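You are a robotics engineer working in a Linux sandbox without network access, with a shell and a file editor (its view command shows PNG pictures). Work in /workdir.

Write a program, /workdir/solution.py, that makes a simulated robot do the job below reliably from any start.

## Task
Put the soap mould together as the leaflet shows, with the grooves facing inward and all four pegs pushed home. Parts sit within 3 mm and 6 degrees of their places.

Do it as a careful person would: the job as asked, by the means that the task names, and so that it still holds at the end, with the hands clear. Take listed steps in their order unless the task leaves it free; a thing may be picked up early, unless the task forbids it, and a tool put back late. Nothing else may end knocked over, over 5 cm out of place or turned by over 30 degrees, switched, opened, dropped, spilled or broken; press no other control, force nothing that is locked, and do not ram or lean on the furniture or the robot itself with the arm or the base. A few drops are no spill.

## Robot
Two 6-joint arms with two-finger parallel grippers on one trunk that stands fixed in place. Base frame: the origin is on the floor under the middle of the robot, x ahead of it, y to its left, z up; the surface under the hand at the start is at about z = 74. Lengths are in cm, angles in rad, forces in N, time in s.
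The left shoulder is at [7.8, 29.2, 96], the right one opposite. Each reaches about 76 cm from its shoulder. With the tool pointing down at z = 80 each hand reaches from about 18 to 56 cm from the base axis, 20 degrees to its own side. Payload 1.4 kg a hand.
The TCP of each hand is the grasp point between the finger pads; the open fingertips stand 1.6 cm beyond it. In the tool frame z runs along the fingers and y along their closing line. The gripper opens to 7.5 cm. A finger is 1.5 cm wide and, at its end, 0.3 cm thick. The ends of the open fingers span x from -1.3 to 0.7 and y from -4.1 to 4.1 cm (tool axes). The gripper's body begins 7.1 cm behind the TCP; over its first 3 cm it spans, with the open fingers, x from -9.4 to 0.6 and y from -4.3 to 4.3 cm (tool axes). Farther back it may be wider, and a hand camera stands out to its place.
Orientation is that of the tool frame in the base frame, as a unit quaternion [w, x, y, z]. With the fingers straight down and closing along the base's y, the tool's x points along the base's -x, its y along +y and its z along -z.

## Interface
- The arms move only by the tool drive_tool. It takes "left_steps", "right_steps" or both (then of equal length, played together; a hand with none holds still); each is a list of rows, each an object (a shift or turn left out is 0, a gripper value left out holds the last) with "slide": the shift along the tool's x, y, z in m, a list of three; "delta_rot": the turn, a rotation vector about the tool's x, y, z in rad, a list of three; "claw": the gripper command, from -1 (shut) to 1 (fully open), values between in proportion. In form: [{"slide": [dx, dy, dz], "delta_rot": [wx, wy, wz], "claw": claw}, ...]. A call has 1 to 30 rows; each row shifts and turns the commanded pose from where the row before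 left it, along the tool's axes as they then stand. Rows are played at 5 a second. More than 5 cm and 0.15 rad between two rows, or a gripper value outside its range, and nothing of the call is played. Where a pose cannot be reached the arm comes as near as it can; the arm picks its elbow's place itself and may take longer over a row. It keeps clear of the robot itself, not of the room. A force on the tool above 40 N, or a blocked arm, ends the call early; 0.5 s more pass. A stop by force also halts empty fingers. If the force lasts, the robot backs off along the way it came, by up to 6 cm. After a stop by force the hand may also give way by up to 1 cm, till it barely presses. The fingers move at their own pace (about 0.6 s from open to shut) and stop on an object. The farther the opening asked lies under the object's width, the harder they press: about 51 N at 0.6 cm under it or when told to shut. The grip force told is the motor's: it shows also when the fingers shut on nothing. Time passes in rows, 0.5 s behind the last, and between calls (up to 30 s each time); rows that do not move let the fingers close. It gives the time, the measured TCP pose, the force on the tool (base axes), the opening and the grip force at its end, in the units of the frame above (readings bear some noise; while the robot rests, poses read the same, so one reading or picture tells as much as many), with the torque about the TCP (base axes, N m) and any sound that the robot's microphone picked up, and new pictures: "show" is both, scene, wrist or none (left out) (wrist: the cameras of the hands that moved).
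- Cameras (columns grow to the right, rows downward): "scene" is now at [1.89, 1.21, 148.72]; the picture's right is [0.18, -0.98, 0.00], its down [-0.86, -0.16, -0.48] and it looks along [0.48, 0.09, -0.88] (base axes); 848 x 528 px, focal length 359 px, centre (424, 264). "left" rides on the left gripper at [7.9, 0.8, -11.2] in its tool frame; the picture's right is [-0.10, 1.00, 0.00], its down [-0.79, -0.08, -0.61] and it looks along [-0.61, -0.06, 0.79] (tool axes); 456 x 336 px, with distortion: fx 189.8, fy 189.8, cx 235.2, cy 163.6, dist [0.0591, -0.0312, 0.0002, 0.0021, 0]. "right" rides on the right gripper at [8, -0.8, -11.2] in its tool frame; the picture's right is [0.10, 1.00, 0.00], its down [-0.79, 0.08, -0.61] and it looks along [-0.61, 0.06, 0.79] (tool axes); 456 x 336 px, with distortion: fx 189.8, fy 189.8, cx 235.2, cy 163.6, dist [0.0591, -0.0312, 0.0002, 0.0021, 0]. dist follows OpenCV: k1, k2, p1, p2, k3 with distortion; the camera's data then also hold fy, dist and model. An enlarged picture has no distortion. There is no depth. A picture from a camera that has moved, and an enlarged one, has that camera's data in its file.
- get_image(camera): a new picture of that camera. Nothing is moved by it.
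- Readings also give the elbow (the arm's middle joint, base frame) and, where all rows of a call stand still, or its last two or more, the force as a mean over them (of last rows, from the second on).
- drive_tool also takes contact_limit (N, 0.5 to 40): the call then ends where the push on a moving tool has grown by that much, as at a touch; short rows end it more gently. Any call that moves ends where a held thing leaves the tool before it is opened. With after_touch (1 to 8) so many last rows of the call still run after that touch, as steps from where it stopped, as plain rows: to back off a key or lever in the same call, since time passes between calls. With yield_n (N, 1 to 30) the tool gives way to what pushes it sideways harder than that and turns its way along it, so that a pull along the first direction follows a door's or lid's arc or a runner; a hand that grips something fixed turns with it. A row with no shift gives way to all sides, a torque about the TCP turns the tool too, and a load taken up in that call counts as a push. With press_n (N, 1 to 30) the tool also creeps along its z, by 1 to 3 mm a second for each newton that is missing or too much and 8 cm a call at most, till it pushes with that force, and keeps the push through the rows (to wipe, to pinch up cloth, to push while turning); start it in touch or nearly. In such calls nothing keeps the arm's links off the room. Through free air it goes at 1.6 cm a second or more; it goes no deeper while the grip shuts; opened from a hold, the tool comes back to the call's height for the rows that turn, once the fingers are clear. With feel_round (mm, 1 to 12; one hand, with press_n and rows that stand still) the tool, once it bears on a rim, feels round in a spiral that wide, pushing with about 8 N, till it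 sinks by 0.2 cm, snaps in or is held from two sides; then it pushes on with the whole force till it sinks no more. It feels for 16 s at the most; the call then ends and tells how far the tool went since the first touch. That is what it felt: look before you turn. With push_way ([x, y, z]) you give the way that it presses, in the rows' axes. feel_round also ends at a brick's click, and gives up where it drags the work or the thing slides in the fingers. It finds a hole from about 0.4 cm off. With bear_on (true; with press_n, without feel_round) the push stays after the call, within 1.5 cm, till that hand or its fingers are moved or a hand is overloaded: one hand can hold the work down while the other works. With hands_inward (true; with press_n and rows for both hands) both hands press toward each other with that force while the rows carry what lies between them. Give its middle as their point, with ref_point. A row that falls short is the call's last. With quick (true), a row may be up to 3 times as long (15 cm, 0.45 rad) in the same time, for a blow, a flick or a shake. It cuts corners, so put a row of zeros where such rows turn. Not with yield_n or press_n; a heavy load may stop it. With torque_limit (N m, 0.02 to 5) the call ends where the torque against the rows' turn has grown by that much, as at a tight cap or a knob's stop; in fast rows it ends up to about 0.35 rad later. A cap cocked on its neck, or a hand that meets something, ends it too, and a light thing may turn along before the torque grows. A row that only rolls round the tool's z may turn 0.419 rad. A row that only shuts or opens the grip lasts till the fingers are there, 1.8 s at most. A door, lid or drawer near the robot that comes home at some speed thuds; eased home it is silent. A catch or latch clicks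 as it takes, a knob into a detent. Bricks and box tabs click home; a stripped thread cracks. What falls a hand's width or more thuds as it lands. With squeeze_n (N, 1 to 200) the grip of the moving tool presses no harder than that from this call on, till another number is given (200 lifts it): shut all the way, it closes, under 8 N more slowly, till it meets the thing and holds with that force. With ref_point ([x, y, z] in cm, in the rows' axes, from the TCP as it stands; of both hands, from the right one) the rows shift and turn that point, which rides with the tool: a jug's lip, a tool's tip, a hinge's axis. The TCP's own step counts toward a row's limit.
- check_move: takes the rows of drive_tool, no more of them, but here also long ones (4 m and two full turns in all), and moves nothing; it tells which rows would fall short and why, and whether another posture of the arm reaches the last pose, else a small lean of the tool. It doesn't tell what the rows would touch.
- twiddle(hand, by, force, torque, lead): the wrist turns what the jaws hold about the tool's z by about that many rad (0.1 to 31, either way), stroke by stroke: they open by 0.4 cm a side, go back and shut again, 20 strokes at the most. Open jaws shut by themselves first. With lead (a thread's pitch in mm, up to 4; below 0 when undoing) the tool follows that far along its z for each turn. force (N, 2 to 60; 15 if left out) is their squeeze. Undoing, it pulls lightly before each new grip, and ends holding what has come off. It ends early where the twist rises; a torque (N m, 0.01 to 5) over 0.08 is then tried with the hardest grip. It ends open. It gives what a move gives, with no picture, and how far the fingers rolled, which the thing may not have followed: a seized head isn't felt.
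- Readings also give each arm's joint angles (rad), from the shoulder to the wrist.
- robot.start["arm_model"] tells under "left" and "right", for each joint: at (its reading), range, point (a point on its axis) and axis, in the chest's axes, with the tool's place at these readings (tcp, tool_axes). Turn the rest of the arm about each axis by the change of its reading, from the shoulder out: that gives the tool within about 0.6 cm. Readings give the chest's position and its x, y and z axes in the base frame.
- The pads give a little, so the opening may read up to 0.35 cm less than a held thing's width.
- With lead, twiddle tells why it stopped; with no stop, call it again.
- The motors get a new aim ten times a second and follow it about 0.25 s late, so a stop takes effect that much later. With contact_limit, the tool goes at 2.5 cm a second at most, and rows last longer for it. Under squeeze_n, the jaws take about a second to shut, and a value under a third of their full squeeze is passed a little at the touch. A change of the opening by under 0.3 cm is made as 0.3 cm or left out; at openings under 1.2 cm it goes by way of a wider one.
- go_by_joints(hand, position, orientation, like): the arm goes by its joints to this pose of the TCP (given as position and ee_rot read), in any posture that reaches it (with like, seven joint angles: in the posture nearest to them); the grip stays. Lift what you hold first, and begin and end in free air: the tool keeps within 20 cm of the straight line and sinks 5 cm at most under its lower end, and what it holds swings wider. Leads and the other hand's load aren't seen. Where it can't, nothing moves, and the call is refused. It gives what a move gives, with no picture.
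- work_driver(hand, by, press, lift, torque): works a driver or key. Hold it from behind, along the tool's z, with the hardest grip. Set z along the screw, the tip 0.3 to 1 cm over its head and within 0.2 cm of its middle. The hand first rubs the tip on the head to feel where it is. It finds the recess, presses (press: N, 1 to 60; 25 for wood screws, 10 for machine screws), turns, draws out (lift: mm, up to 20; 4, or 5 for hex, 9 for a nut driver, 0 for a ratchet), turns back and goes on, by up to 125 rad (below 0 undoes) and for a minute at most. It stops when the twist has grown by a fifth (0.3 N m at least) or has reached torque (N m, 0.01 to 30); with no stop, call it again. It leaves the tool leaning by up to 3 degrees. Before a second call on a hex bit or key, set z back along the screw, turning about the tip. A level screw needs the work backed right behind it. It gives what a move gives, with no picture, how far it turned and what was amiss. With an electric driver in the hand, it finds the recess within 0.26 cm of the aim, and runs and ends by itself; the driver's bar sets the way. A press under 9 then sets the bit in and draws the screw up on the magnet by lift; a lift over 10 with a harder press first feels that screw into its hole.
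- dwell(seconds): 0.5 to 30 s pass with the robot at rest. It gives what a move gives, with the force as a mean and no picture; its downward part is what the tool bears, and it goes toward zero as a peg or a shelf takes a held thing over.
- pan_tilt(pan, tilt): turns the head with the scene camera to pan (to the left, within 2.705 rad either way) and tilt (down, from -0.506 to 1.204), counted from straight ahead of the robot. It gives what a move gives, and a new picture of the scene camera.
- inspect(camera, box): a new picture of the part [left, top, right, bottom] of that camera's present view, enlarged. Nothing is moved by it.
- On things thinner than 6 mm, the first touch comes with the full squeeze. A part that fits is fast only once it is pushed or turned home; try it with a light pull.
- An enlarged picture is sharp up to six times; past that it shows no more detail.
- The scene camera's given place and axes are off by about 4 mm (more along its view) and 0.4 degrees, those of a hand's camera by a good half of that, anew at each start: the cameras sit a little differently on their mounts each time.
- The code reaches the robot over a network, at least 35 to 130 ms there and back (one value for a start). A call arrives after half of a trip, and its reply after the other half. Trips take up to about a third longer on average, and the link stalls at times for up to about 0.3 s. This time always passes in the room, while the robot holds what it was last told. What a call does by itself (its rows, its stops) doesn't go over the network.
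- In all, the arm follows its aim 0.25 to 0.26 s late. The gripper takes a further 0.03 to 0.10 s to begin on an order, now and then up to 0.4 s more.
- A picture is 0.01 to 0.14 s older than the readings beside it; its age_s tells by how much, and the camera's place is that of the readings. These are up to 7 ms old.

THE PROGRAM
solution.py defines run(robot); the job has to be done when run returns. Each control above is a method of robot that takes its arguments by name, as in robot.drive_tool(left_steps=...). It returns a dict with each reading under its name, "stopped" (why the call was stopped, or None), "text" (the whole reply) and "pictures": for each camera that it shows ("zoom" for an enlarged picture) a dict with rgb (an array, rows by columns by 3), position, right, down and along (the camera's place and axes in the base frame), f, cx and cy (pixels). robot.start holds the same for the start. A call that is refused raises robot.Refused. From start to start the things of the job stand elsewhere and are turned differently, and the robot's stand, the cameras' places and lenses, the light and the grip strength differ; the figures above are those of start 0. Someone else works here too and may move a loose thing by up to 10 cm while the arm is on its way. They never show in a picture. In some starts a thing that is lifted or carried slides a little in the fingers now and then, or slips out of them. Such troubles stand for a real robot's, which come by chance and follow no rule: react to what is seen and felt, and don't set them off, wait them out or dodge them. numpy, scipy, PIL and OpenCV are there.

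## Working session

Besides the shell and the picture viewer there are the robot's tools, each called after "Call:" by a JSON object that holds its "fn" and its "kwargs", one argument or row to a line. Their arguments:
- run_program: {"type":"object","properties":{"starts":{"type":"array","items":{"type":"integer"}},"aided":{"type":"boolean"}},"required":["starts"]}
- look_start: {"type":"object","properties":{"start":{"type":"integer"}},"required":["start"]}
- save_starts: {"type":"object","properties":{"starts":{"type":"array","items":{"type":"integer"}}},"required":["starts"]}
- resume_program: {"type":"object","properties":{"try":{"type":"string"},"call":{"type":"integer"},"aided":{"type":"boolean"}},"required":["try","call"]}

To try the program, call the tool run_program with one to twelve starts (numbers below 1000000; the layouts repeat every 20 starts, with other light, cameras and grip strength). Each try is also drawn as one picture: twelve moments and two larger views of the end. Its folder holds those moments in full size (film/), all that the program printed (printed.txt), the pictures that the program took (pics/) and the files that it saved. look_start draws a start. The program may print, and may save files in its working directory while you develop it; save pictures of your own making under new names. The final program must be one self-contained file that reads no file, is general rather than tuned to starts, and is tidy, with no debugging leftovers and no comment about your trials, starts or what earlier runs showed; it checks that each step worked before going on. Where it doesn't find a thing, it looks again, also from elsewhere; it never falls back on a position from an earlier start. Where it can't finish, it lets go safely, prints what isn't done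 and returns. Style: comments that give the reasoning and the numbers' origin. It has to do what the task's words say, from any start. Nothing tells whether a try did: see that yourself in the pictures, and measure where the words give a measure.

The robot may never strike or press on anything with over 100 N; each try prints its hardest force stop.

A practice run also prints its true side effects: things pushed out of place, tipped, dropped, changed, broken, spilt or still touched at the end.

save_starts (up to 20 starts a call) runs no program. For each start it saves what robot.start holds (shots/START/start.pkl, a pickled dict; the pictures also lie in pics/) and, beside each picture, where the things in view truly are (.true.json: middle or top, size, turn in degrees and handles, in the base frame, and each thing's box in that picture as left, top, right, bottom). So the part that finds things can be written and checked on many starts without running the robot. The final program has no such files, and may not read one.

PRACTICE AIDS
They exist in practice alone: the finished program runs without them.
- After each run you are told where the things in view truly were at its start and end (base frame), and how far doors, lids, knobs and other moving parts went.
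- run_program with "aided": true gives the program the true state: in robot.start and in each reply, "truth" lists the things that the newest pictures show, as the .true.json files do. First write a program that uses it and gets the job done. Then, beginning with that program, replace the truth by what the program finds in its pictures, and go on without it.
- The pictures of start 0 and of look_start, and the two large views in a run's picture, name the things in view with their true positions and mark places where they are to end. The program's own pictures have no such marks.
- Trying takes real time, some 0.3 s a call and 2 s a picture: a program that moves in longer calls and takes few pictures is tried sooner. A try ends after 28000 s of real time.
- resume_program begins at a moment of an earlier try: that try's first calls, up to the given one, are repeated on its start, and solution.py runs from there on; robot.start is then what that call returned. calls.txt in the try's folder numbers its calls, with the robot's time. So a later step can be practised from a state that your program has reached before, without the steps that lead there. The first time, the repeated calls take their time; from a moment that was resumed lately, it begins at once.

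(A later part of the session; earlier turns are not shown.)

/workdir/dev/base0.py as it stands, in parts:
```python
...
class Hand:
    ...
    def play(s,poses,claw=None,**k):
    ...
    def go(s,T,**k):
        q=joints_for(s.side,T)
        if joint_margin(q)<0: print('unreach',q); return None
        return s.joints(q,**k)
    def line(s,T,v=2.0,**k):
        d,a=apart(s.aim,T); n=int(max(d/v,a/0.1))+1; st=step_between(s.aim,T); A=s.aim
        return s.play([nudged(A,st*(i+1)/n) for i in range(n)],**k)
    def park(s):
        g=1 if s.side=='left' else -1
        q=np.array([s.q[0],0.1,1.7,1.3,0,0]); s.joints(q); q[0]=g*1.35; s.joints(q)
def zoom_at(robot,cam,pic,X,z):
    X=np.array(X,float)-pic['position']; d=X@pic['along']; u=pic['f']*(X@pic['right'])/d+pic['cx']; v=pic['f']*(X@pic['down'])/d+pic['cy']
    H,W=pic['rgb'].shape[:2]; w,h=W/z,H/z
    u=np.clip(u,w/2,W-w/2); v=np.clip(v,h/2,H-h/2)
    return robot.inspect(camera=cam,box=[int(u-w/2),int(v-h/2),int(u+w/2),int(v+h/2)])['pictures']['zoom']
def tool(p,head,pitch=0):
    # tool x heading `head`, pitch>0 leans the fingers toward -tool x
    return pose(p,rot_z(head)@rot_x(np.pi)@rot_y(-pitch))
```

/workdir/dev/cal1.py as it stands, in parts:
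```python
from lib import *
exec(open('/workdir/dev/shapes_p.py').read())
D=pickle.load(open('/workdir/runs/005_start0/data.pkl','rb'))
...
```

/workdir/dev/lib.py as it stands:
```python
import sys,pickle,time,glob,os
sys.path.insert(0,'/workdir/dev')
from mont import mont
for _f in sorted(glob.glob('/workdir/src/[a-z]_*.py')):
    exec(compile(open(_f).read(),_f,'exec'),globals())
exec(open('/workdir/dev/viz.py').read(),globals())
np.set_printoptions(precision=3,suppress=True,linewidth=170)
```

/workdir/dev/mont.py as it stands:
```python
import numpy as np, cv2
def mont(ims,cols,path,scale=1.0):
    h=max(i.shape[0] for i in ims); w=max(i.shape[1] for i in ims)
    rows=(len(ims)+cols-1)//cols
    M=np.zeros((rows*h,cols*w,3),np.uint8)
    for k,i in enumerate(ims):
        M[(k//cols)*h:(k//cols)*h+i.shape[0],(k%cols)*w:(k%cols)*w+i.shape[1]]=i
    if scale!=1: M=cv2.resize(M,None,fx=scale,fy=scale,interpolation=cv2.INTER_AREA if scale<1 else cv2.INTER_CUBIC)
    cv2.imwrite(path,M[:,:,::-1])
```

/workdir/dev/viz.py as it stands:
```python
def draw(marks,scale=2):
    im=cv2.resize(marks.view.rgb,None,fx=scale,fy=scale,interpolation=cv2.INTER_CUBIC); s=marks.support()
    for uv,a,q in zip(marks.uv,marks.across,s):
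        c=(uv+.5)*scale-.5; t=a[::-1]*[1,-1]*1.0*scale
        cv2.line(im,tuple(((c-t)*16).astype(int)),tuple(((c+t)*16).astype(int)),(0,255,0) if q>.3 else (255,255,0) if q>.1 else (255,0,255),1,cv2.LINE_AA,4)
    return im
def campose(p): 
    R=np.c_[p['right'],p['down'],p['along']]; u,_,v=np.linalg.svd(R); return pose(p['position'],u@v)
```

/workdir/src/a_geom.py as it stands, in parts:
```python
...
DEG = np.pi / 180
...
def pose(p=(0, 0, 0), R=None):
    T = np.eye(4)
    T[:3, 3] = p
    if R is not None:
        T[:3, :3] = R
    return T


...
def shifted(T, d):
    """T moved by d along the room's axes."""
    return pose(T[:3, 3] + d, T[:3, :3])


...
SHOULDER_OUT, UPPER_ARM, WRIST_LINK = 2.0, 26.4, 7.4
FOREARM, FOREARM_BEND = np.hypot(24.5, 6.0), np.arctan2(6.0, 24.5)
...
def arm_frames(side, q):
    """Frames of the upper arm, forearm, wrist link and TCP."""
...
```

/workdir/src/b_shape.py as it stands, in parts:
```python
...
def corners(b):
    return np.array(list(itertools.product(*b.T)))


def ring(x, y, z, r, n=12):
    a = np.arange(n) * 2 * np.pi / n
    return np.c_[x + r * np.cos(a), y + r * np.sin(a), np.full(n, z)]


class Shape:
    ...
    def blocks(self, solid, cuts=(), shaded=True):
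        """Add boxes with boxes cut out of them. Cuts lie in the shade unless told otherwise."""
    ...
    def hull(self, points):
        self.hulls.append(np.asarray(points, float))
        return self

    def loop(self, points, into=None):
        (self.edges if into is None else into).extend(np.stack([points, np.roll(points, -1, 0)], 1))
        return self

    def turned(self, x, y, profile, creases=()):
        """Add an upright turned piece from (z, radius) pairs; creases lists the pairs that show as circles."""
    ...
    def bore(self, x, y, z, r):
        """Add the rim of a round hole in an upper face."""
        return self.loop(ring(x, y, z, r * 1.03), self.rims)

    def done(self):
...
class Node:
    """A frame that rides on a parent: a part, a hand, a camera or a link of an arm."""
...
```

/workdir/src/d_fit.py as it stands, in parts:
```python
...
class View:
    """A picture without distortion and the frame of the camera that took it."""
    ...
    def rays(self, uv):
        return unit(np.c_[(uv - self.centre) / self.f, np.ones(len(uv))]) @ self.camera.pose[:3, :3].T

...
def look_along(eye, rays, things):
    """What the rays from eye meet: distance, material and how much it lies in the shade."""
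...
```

View /workdir/tmp/a.png

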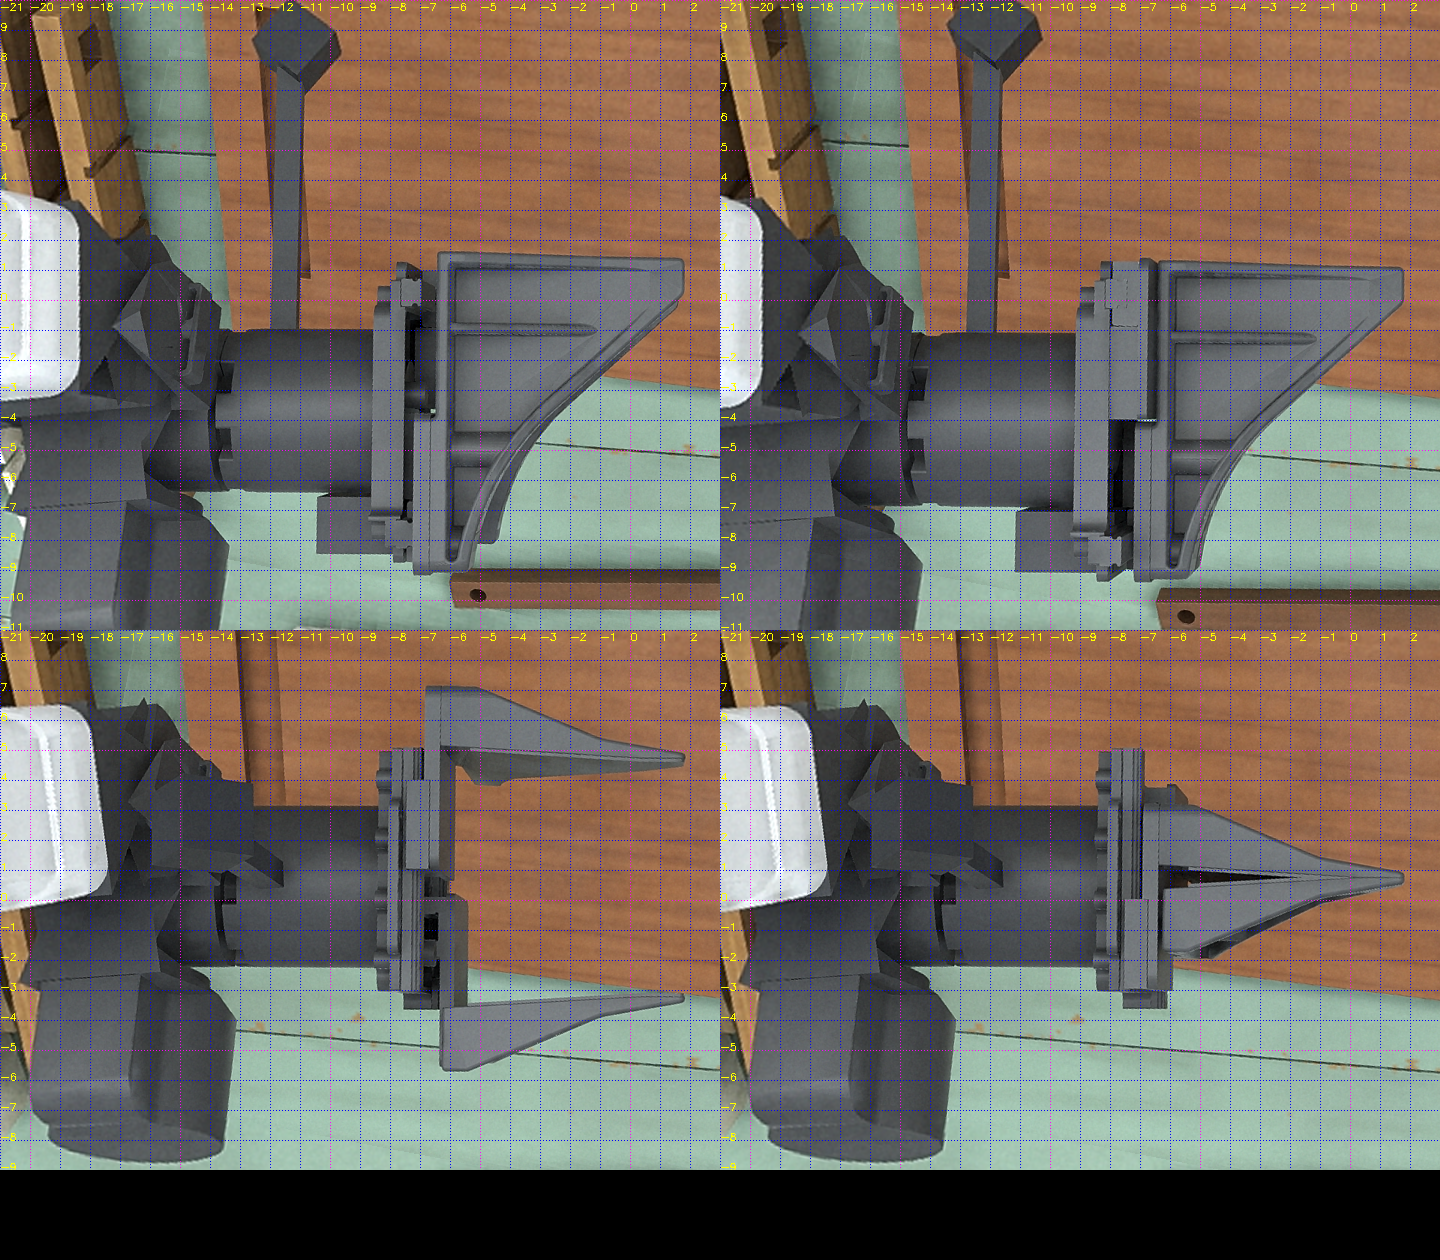

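```bash
cd /workdir; cat > solution.py <<'E'
import sys; sys.path.insert(0,'/workdir/dev')
from base0 import *
def run(robot):
    L=Hand(robot,'left')
    def rep(t): print(t,L.T[:3,3].round(2),(L.aim[:3,3]-L.T[:3,3]).round(2),L.r['left_ft_force'],L.r['left_moment'],L.r['stopped'])
    L.go(tool([54.8,16.5,84],183*DEG,15*DEG),claw=1); rep('above')
    L.line(tool([54.8,16.5,76.3],183*DEG,15*DEG)); rep('down')
    for i in range(8):
        L.line(shifted(L.aim,[-1,0,0]),v=0.4); rep('pull')
    L.line(shifted(L.aim,[1,0,0])); L.line(shifted(L.aim,[0,0,6]),claw=-1)
    # press on the base's top: stiffness and force reading
    L.go(tool([36,16,79],183*DEG,0),claw=-1); rep('over')
    L.line(shifted(L.aim,[0,0,-1.0])); rep('z')
    for i in range(9):
        L.line(shifted(L.aim,[0,0,-0.3])); rep('z')
    L.line(shifted(L.aim,[0,0,3])); rep('up')
    r=L.line(shifted(L.aim,[0,0,-4]),v=0.3,contact_limit=5); rep('touch'); print(r['text'][:300])
    L.play([L.aim]); rep('still')
    L.line(shifted(L.aim,[0,0,3])); rep('up')
    r=L.line(shifted(L.aim,[0,0,-2.7]),v=1); 
    r=L.play([L.aim]*8,press_n=10); rep('press'); print([l for l in r['text'].split('\n') if not l.startswith(('left_','right_','chest','head'))])
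    L.aim=L.T.copy(); L.play([L.aim]); rep('still')
    L.line(shifted(L.aim,[0,0,3])); rep('up')
E
```

```text
(no output)
```

Call:
{"fn": "run_program", "kwargs": {
  "starts": [0]
}}

```text
start 0: the program ran to its end; ended at 34 s after 31 calls; force stops 0; side effects: none; picture: runs/007_start0/film.png
truly, at the start (base frame, cm): soap mould base middle [40.9, 15.8, 74.9], turned -87.0 degrees; mould end board middle [46.6, -6.4, 77.6], turned -92.0 degrees; mould side board middle [47.9, 38.0, 76.5], turned -1.0 degrees; long divider middle [51.6, 46.5, 77.1], turned -7.0 degrees; top batten middle [67.5, 7.7, 74.6], turned -96.0 degrees; mould end board middle [46.2, -11.4, 77.6], turned -87.0 degrees; mould side board middle [45.5, 41.5, 76.5], turned 0.0 degrees; long divider middle [52.2, 50.7, 77.1], turned -7.0 degrees; top batten middle [47.2, 65.2, 74.6], turned -32.0 degrees; short divider middle [37.8, -21.5, 77.1], turned -73.0 degrees; mould peg middle [61.2, -20.8, 78.2], turned -116.0 degrees; short divider middle [38.9, -25.0, 77.1], turned -73.0 degrees; mould peg middle [59.5, -24.1, 78.2], turned -116.0 degrees; short divider middle [40.0, -28.6, 77.1], turned -73.0 degrees; mould peg middle [57.9, -27.4, 78.2], turned -116.0 degrees; short divider middle [41.1, -32.1, 77.1], turned -73.0 degrees
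truly, at the end (base frame, cm): soap mould base middle [38.0, 15.6, 74.9], turned -86.0 degrees; mould end board middle [46.6, -6.4, 77.6], turned -92.0 degrees; mould side board middle [47.9, 38.0, 76.5], turned -1.0 degrees; long divider middle [51.6, 46.5, 77.1], turned -7.0 degrees; top batten middle [67.5, 7.7, 74.6], turned -96.0 degrees; mould end board middle [46.2, -11.4, 77.6], turned -87.0 degrees; mould side board middle [45.5, 41.5, 76.5], turned 0.0 degrees; long divider middle [52.2, 50.7, 77.1], turned -7.0 degrees; top batten middle [47.2, 65.2, 74.6], turned -32.0 degrees; short divider middle [37.8, -21.5, 77.1], turned -73.0 degrees; mould peg middle [61.2, -20.8, 78.2], turned -116.0 degrees; short divider middle [38.9, -25.0, 77.1], turned -73.0 degrees; mould peg middle [59.5, -24.1, 78.2], turned -116.0 degrees; short divider middle [40.0, -28.6, 77.1], turned -73.0 degrees; mould peg middle [57.9, -27.4, 78.2], turned -116.0 degrees; short divider middle [41.1, -32.1, 77.1], turned -73.0 degrees
1, -0.01, -0.07] None
pull [50.92 16.42 76.83] [-2.12  0.08 -0.53] [5.9, -0.8, 2.4] [0.02, -0.05, -0.11] None
pull [50.06 16.39 76.9 ] [-2.26  0.11 -0.6 ] [5.3, 0.1, 1.8] [0.09, -0.04, -0.07] None
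pull [49.25 16.33 76.96] [-2.45  0.17 -0.66] [5.5, -0.7, 1.6] [0.06, -0.07, 0.0] None
over [36.   16.   79.02] [ 0.   -0.   -0.02] [1.3, -0.3, -1.1] [0.04, -0.05, 0.02] None
z [35.96 16.06 78.16] [ 0.04 -0.06 -0.16] [1.3, 0.8, 0.8] [0.01, 0.03, -0.02] None
z [36.   16.07 77.87] [ 0.   -0.07 -0.17] [0.1, -0.4, 0.0] [0.0, 0.01, 0.0] None
z [36.03 16.1  77.56] [-0.03 -0.1  -0.16] [-0.6, -0.4, -0.4] [0.02, 0.02, 0.01] None
z [36.   16.13 77.4 ] [ 0.   -0.13 -0.3 ] [-0.3, 1.0, 3.7] [0.02, 0.04, -0.01] None
z [35.97 16.11 77.33] [ 0.03 -0.11 -0.53] [0.9, 0.3, 11.7] [0.01, 0.02, 0.01] None
z [35.93 16.08 77.29] [ 0.07 -0.08 -0.79] [-0.3, 0.0, 17.0] [0.01, 0.0, -0.01] None
z [35.89 16.06 77.23] [ 0.11 -0.06 -1.03] [1.8, 2.5, 25.1] [-0.02, 0.01, 0.03] None
z [35.7  16.13 77.1 ] [ 0.3  -0.13 -1.2 ] [0.3, 2.6, 27.8] [-0.02, 0.01, 0.01] None
z [35.55 16.21 76.93] [ 0.45 -0.21 -1.33] [2.2, 3.1, 31.1] [-0.02, 0.02, 0.01] None
z [35.47 16.25 76.78] [ 0.53 -0.25 -1.48] [3.4, 2.0, 34.8] [-0.01, 0.03, 0.0] None
up [35.9  16.08 78.3 ] [ 0.1  -0.08  0.  ] [-0.4, -0.4, -0.4] [-0.03, 0.03, 0.03] None
STOP stopped in row 6 (left hand): the force on the tool changed by as much as was asked; the commanded pose now lies on the row's line, as far along as the tool got []
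touch [35.95 15.95 77.42] [0. 0. 0.] [0.2, 0.6, 2.0] [0.0, 0.03, -0.02] stopped in row 6 (left hand): the force on the tool changed by as much as was asked; the commanded pose now lies on the row's line, as far along as the tool got
t: 26.9
left_position: [35.95, 15.95, 77.42]
left_ee_rot: [-0.002, -0.024, 1.0, -0.003]
left_ft_force: [0.2, 0.6, 2.0]
left_moment: [0.0, 0.03, -0.02]
left_finger_gap: 0.0
left_grasp_force: 38.9
left_joint angles: [0.38, 0.628, 0.0, 1.866, 0.649, 1.564, 0.428]
left_elbow: [22.3, 23.51, 117.4]
right_
still [35.99 16.05 77.42] [-0.04 -0.1   0.  ] [0.2, 0.5, 0.2] [0.01, 0.01, -0.05] None
up [35.93 15.95 80.29] [0.02 0.   0.13] [0.1, -0.6, -1.0] [-0.03, -0.02, -0.03] None
press [35.92 16.1  77.36] [ 0.03 -0.15  0.36] [0.1, 1.4, 11.3] [0.01, 0.03, 0.0] None
['t: 32.0', "left joints allow a turn about the tool's z of: [2.618, -1.571]"]
still [35.92 16.1  77.35] [0.   0.   0.01] [-0.7, 0.9, 10.6] [0.0, 0.01, 0.01] None
up [35.9  16.02 79.82] [0.02 0.08 0.54] [0.8, 0.3, -1.4] [-0.03, -0.05, 0.01] None
```

```bash
cd /workdir; cat runs/007*/printed.txt | head -16; python3 - <<'E'
import pickle,numpy as np,cv2,json
# where the table's front edge lies
for s in range(20):
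    p=pickle.load(open(f'shots/{s}/start.pkl','rb'))['pictures']['scene']
    xs=np.arange(10,110,.25); out=[]
    for y in (-15,0,10,20):
        X=np.c_[xs,0*xs+y,0*xs+74]-p['position']; d=X@p['along']; u=(p['f']*(X@p['right'])/d+p['cx']).astype(int); v=(p['f']*(X@p['down'])/d+p['cy']).astype(int)
        c=p['rgb'][v.clip(0,527),u.clip(0,847)].astype(float); g=(c[:,1]>c[:,0]*1.08)&(c[:,1]>c[:,2]*1.0)&(c[:,1]>90)
        out.append(float(xs[g.argmax()]))
    b=[t for t in json.load(open(f'shots/{s}/pics/000_scene.true.json'))['things'] if 'base' in t['name']][0]
    print(s,out,b['centre'][:2],end=' | ')
E
```

```text
above [54.71 16.5  84.01] [ 0.09  0.   -0.01] [-3.4, 1.5, -0.2] [0.01, 0.02, -0.01] None
down [54.85 16.44 76.47] [-0.05  0.06 -0.17] [0.6, 0.2, -0.6] [-0.02, 0.05, 0.0] None
pull [53.78 16.47 76.19] [0.02 0.03 0.11] [1.4, -0.3, -0.5] [-0.02, 0.01, -0.01] None
pull [52.97 16.53 76.27] [-0.17 -0.03  0.03] [2.0, -0.4, 0.2] [0.02, 0.01, -0.05] None
pull [52.74 16.52 76.41] [-0.94 -0.02 -0.11] [4.3, 0.0, 1.4] [0.06, 0.02, -0.09] None
pull [52.3  16.43 76.58] [-1.5   0.07 -0.28] [6.1, 0.9, 1.3] [0.08, 0.01, -0.1] None
pull [51.66 16.41 76.69] [-1.86  0.09 -0.39] [4.3, 0.2, 2.2] [0.1, -0.01, -0.07] None
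pull [50.92 16.42 76.83] [-2.12  0.08 -0.53] [5.9, -0.8, 2.4] [0.02, -0.05, -0.11] None
pull [50.06 16.39 76.9 ] [-2.26  0.11 -0.6 ] [5.3, 0.1, 1.8] [0.09, -0.04, -0.07] None
pull [49.25 16.33 76.96] [-2.45  0.17 -0.66] [5.5, -0.7, 1.6] [0.06, -0.07, 0.0] None
over [36.   16.   79.02] [ 0.   -0.   -0.02] [1.3, -0.3, -1.1] [0.04, -0.05, 0.02] None
z [35.96 16.06 78.16] [ 0.04 -0.06 -0.16] [1.3, 0.8, 0.8] [0.01, 0.03, -0.02] None
z [36.   16.07 77.87] [ 0.   -0.07 -0.17] [0.1, -0.4, 0.0] [0.0, 0.01, 0.0] None
z [36.03 16.1  77.56] [-0.03 -0.1  -0.16] [-0.6, -0.4, -0.4] [0.02, 0.02, 0.01] None
z [36.   16.13 77.4 ] [ 0.   -0.13 -0.3 ] [-0.3, 1.0, 3.7] [0.02, 0.04, -0.01] None
z [35.97 16.11 77.33] [ 0.03 -0.11 -0.53] [0.9, 0.3, 11.7] [0.01, 0.02, 0.01] None
0 [24.25, 24.25, 24.5, 24.5] [40.9, 15.8] | 1 [19.75, 19.75, 19.75, 20.75] [37.5, 6.3] | 2 [24.5, 23.75, 24.5, 24.25] [40.4, 4.1] | 3 [25.0, 25.0, 25.25, 24.75] [44.7, 16.3] | 4 [19.25, 19.25, 19.5, 19.25] [35.0, 15.7] | 5 [21.25, 20.25, 20.5, 20.25] [40.2, 14.3] | 6 [29.0, 29.0, 29.0, 29.0] [48.2, 6.2] | 7 [20.75, 20.75, 20.5, 20.5] [38.4, 7.2] | 8 [25.5, 25.5, 25.25, 24.75] [43.3, 9.7] | 9 [25.5, 25.25, 25.5, 25.25] [43.0, 15.3] | 10 [25.0, 25.0, 25.75, 25.25] [40.2, 10.8] | 11 [29.0, 29.25, 29.0, 29.0] [48.1, 24.7] | 12 [29.75, 30.0, 29.75, 30.0] [45.5, 6.9] | 13 [25.25, 24.5, 25.25, 25.25] [40.5, 22.0] | 14 [24.0, 24.0, 24.25, 24.0] [43.6, 20.7] | 15 [19.75, 20.5, 20.0, 20.0] [37.6, 24.3] | 16 [19.75, 19.75, 20.0, 20.0] [41.8, 23.8] | 17 [25.25, 24.75, 25.25, 25.25] [45.9, 12.2] | 18 [25.25, 25.25, 24.75, 24.75] [43.5, 4.8] | 19 [25.25, 25.25, 25.0, 25.25] [46.8, 26.0] | 
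```

```bash
cd /workdir; cat > src/c_parts.py <<'E'
# ---------------------------------------------------------------------------
# The parts. Each has x along its length, grooves facing +y and its origin in
# the middle of its underside. The sizes were measured by fitting these models
# to enlarged pictures.
# ---------------------------------------------------------------------------

BASE_TOP, POCKET_DEPTH = 1.8, 0.6
END_X, SIDE_Y = 12.92, 8.1             # middles of the mounted end and side boards
LONG_Y, SHORT_X = (-2.555, 2.555), (-7.368, -2.456, 2.456, 7.368)
PEG_Y, DOWEL_Y = 9.32, 5.1
TENON_TOP = 4.08                       # above the end board's underside
RACK_FLOOR, BLOCK_FLOOR, BLOCK_TOP = 0.6, 0.5, 2.75
SHORT_SLOTS, LONG_SLOTS = (-5.55, -1.85, 1.85, 5.55), (-2.1, 2.1)
BOTH = (-1, 1)


def end_board():
    shape = Shape(PALE_WOOD).blocks(
        [box(-7.41, 7.41, -0.9, 0.9, 0, 5.58), box(-10.59, 10.59, -0.9, 0.9, 2.1, TENON_TOP)],
        [box(x - 0.325, x + 0.325, 0.5, 1, -1, 6) for x in LONG_Y])
    for s in BOTH:
        root = corners(box(s * 10.59, s * 10.59, -0.9, 0.9, 2.1, TENON_TOP))[[0, 1, 3, 2]]
        tip = corners(box(s * 11, s * 11, -0.68, 0.68, 2.31, 3.87))[[0, 1, 3, 2]]
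        shape.hull(np.vstack([root, tip])).loop(tip).edges.extend(np.stack([root, tip], 1))
        shape.bore(s * PEG_Y, 0, TENON_TOP, 0.5)
        shape.turned(s * DOWEL_Y, 0, [(5.58, 0.42), (6.6, 0.42), (7.2, 0.25)], [2])
    return shape.done()


def rack(length, slots):
    width = slots[-1] + 1.58
    return Shape(RACK_WOOD).blocks([box(-length / 2, length / 2, -width, width, 0, 1.95)],
                                   [box(-9, 9, y - 0.37, y + 0.37, RACK_FLOOR, 3) for y in slots]).done()


def peg_block():
    shape = Shape(RACK_WOOD).blocks([box(-1.8, 1.8, -7, 7, 0, BLOCK_TOP)])
    for y in SHORT_SLOTS:
        shape.bore(0, y, BLOCK_TOP, 0.55)
    return shape.done()


SHAPES = {
    "base": Shape(RED_WOOD).blocks(
        [box(-16.5, 16.5, -11.5, 11.5, 0, BASE_TOP)],
        [box(s * END_X - 0.96, s * END_X + 0.96, -7.49, 7.49, BASE_TOP - POCKET_DEPTH, 2) for s in BOTH]).done(),
    "end board": end_board(),
    "side board": Shape(BROWN_WOOD).blocks(
        [box(-15.5, 15.5, -0.7, 0.7, 0, 5)],
        [box(x - 0.325, x + 0.325, 0.3, 1, -1, 6) for x in SHORT_X]
        + [box(s * END_X - 0.99, s * END_X + 0.99, -1, 1, 1.42, 3.6) for s in BOTH]).done(),
    "peg": Shape(DARK_WOOD).turned(
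        0, 0, [(0, 0.425), (5.6, 0.425), (5.6, 0.8), (7.19, 0.8), (7.4, 0.6)], [2, 3, 4]).done(),
    "long divider": Shape(WHITE).blocks(
        [box(-12.3, 12.3, -0.25, 0.25, 0, 5)], [box(x - 0.35, x + 0.35, -1, 1, 2.43, 6) for x in SHORT_X], False).done(),
    "short divider": Shape(WHITE).blocks(
        [box(-7.7, 7.7, -0.25, 0.25, 0, 5)], [box(x - 0.35, x + 0.35, -1, 1, -1, 2.57) for x in LONG_Y], False).done(),
    "batten": Shape(DARK_WOOD).blocks([box(-14.5, 14.5, -1, 1, 0, 1.3)])
    .bore(-END_X, 0, 1.3, 0.49).bore(END_X, 0, 1.3, 0.49).done(),
    "long rack": rack(14, LONG_SLOTS),
    "short rack": rack(10, SHORT_SLOTS),
    "peg block": peg_block(),
}


# ---------------------------------------------------------------------------
# The robot's own shape, read off pictures of it: good to a millimetre at the
# fingertips and to about a centimetre up the arm.
# ---------------------------------------------------------------------------

FINGERTIP = 1.6
FINGER_SECTIONS = (   # z, back edge in x, thickness
    (FINGERTIP, -0.55, 0.3), (-1.1, -2.9, 0.8), (-4.3, -6.3, 2.1), (-5.4, -9.4, 2.5), (-7.2, -9.4, 2.5))
FINGER_FRONT = 0.65


def finger(side):
    """One finger, with its pad in the plane y = 0 and its back toward side * y."""
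    shape = Shape(ROBOT)
    cuts = [corners(box(back, FINGER_FRONT, 0, side * thick, z, z)) for z, back, thick in FINGER_SECTIONS]
    for a, b in zip(cuts, cuts[1:]):
        shape.hull(np.vstack([a, b]))
    return shape.done()


def link(*boxes):
    shape = Shape(ROBOT)
    for b in boxes:
        shape.hull(corners(b))
    return shape


FINGERS = {side: finger(side) for side in BOTH}
PALM = link(box(-9.4, 0.7, -4.3, 4.3, -9.2, -6.3), box(7, 9.9, -2.1, 2.1, -13.2, -10.2),
            box(-2, 8, -1.5, 1.5, -12.7, -11.4), box(-9.4, -6, -2, 2, -11.5, -9)
            ).hull(np.vstack([ring(-4.4, 0, -9, 3.1, 8), ring(-4.4, 0, -17, 3.1, 8)])).done()
WRIST = link(box(-4, 4, -4.2, 4.2, -3.8, 10.5), box(-9.5, -4, -3.4, 3.4, 2, 11)).done()
FOREARM_LINK = link(box(-4.5, 4.5, -3.8, 3.8, 4, FOREARM), box(-6, 5, -5.5, 5.5, -4.5, 7)).done()
UPPER_LINK = link(box(-4, 4, -5, 5, -4, UPPER_ARM)).done()
E
cat > dev/chk.py <<'E'
from lib import *
D=pickle.load(open('/workdir/runs/005_start0/data.pkl','rb'))
def sil(p,things,cam):
    v=View(p,cam,np.zeros(3)); H,W=p['rgb'].shape[:2]; uv=np.stack(np.meshgrid(np.arange(0,W,2),np.arange(0,H,2)),-1).reshape(-1,2).astype(float)
    m=(look_along(cam.pose[:3,3],v.rays(uv),things)[1]==ROBOT).reshape(H//2,W//2).astype('uint8'); m=cv2.resize(m,(W,H),interpolation=0)
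    im=p['rgb'].copy(); cv2.drawContours(im,cv2.findContours(m,cv2.RETR_LIST,cv2.CHAIN_APPROX_NONE)[0],-1,(255,0,255),1); return im
ims=[];w=[]
G=[p for a,p in D if a=='grip']; Lg=[p for a,p in D if a=='Lg']
for i,p in enumerate(G):
    u,f,wr,t=arm_frames('left',p['q']); hand=Node('h',p['T'],PALM)
    th=[Node('u',u,UPPER_LINK),Node('f',f,FOREARM_LINK),Node('w',wr,WRIST),hand]+[Node('f',pose([0,s*p['gap']/2,0]),FINGERS[s],hand) for s in BOTH]
    if i in(0,1,4,6): ims.append(sil(p,th,Node('c',campose(p))))
    if i in(0,3): w.append(cv2.resize(sil(Lg[i],th[4:],Node('c',campose(Lg[i]))),(720,528)))
mont(ims+w,3,'/workdir/tmp/a.png',0.6)
E
cd dev; python3 chk.py; cd ..; cat > solution.py <<'E'
import sys; sys.path.insert(0,'/workdir/dev')
from base0 import *
def run(robot):
    L,R=Hand(robot,'left'),Hand(robot,'right'); out=[]
    for h in (L,R):
        p=robot.inspect(camera=h.side,box=[140,95,330,235])['pictures']['zoom']; p['T']=h.T; p['gap']=h.r[h.side+'_finger_gap']; out.append(('fing'+h.side,p))
        p=robot.inspect(camera=h.side,box=[0,0,456,336])['pictures']['zoom']; p['T']=h.T; p['q']=h.q; out.append(('full'+h.side,p))
    L.park(); R.park()
    r=robot.pan_tilt(pan=0.12,tilt=1.0); S=r['pictures']['scene']; out.append(('scene',S)); out.append(('truth',r['truth']))
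    z=1100/S['f']
    for x in (35,66):
        for y in (-32,15,62):
            out.append(('tile',zoom_at(robot,'scene',S,[x,y,77],z)))
    pickle.dump(out,open('data.pkl','wb'))
E
```

```text
(no output)
```

View /workdir/tmp/a.png

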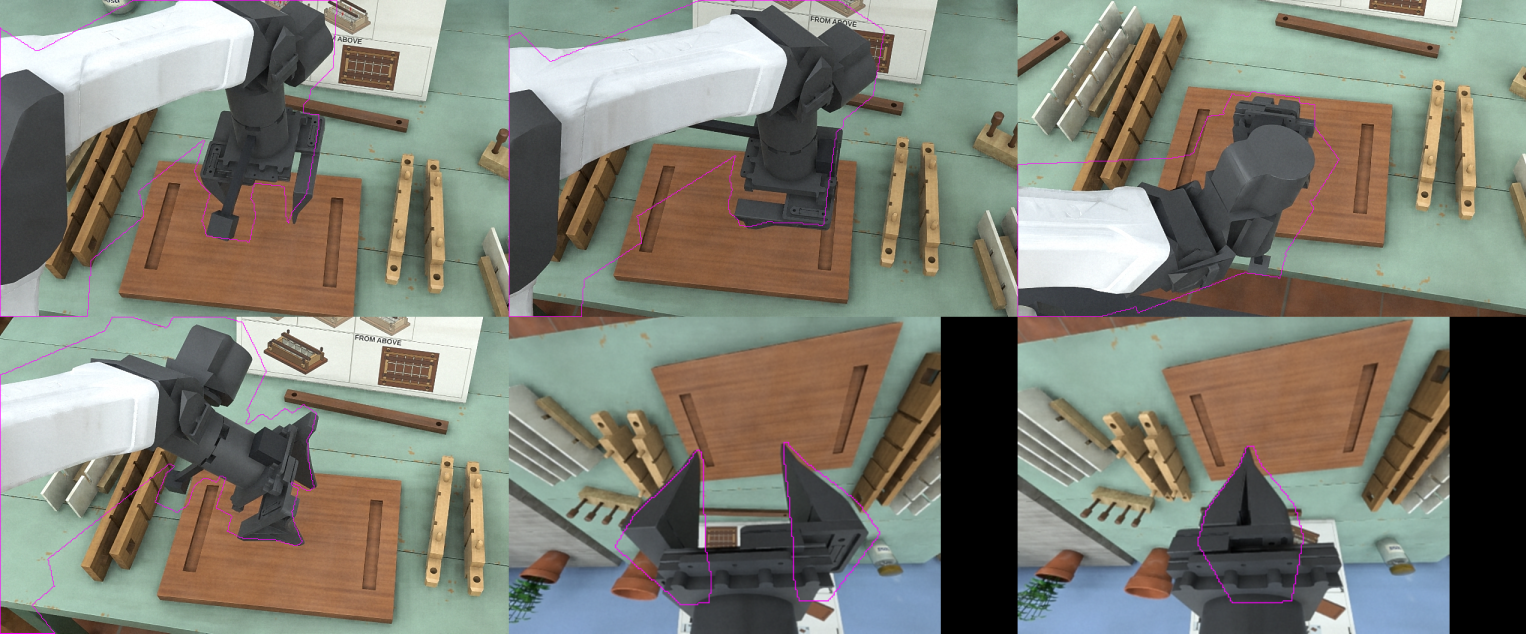

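```bash
cd /workdir && ls -la . src dev runs tmp && cat solution.py
```

```text
.:
total 44
drwxr-xr-x  9 agent agent 4096 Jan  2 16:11 .
drwxr-xr-x 22 root  root  4096 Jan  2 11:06 ..
drwxr-xr-x  3 agent agent 4096 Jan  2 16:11 dev
drwxr-xr-x  2 agent agent 4096 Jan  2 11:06 pics
drwxr-xr-x  8 agent agent 4096 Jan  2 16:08 runs
drwxr-xr-x 22 agent agent 4096 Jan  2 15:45 shots
-rw-r--r--  1 agent agent  778 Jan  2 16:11 solution.py
drwxr-xr-x  3 agent agent 4096 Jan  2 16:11 src
drwxr-xr-x  3 agent agent 4096 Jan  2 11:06 start0
drwxr-xr-x  2 agent agent 4096 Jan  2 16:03 tmp

dev:
total 60
drwxr-xr-x 3 agent agent 4096 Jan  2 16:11 .
drwxr-xr-x 9 agent agent 4096 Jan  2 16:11 ..
drwxr-xr-x 2 agent agent 4096 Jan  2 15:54 __pycache__
-rw-r--r-- 1 agent agent 2935 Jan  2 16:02 ba.py
-rw-r--r-- 1 agent agent 2423 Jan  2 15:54 base0.py
-rw-r--r-- 1 agent agent 1485 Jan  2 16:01 cal0.py
-rw-r--r-- 1 agent agent 1168 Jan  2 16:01 cal1.py
-rw-r--r-- 1 agent agent 1371 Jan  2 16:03 cal2.py
-rw-r--r-- 1 agent agent 1031 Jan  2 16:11 chk.py
-rw-r--r-- 1 agent agent 1117 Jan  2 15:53 kin0.py
-rw-r--r-- 1 agent agent  310 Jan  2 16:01 lib.py
-rw-r--r-- 1 agent agent  465 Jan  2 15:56 mont.py
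-rw-r--r-- 1 agent agent 1016 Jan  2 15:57 ortho.py
-rw-r--r-- 1 agent agent 2764 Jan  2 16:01 shapes_p.py
-rw-r--r-- 1 agent agent  523 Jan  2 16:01 viz.py

runs:
total 32
drwxr-xr-x 8 agent agent 4096 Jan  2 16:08 .
drwxr-xr-x 9 agent agent 4096 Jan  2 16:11 ..
drwxr-xr-x 3 agent agent 4096 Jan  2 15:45 002_start1
drwxr-xr-x 4 agent agent 4096 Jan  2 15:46 003_start0
drwxr-xr-x 4 agent agent 4096 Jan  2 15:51 004_start0
drwxr-xr-x 4 agent agent 4096 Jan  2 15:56 005_start0
drwxr-xr-x 4 agent agent 4096 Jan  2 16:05 006_start0
drwxr-xr-x 4 agent agent 4096 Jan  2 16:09 007_start0

src:
total 52
drwxr-xr-x 3 agent agent  4096 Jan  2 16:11 .
drwxr-xr-x 9 agent agent  4096 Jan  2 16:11 ..
drwxr-xr-x 2 agent agent  4096 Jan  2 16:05 __pycache__
-rw-r--r-- 1 agent agent  4489 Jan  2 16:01 a_geom.py
-rw-r--r-- 1 agent agent  7603 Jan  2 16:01 b_shape.py
-rw-r--r-- 1 agent agent  4550 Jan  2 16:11 c_parts.py
-rw-r--r-- 1 agent agent 12927 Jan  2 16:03 d_fit.py

tmp:
total 10828
drwxr-xr-x 2 agent agent    4096 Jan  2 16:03 .
drwxr-xr-x 9 agent agent    4096 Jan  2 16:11 ..
-rw-r--r-- 1 agent agent 1430760 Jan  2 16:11 a.png
-rw-r--r-- 1 agent agent 1049977 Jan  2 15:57 b.png
-rw-r--r-- 1 agent agent 2022615 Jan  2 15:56 c.png
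-rw-r--r-- 1 agent agent    3618 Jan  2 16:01 cal0.pkl
-rw-r--r-- 1 agent agent    2682 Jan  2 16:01 cal1.pkl
-rw-r--r-- 1 agent agent    4607 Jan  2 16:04 cal2.pkl
-rw-r--r-- 1 agent agent 3201567 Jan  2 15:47 m0.png
-rw-r--r-- 1 agent agent 3349213 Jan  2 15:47 m1.png
import sys; sys.path.insert(0,'/workdir/dev')
from base0 import *
def run(robot):
    L,R=Hand(robot,'left'),Hand(robot,'right'); out=[]
    for h in (L,R):
        p=robot.inspect(camera=h.side,box=[140,95,330,235])['pictures']['zoom']; p['T']=h.T; p['gap']=h.r[h.side+'_finger_gap']; out.append(('fing'+h.side,p))
        p=robot.inspect(camera=h.side,box=[0,0,456,336])['pictures']['zoom']; p['T']=h.T; p['q']=h.q; out.append(('full'+h.side,p))
    L.park(); R.park()
    r=robot.pan_tilt(pan=0.12,tilt=1.0); S=r['pictures']['scene']; out.append(('scene',S)); out.append(('truth',r['truth']))
    z=1100/S['f']
    for x in (35,66):
        for y in (-32,15,62):
            out.append(('tile',zoom_at(robot,'scene',S,[x,y,77],z)))
    pickle.dump(out,open('data.pkl','wb'))
```

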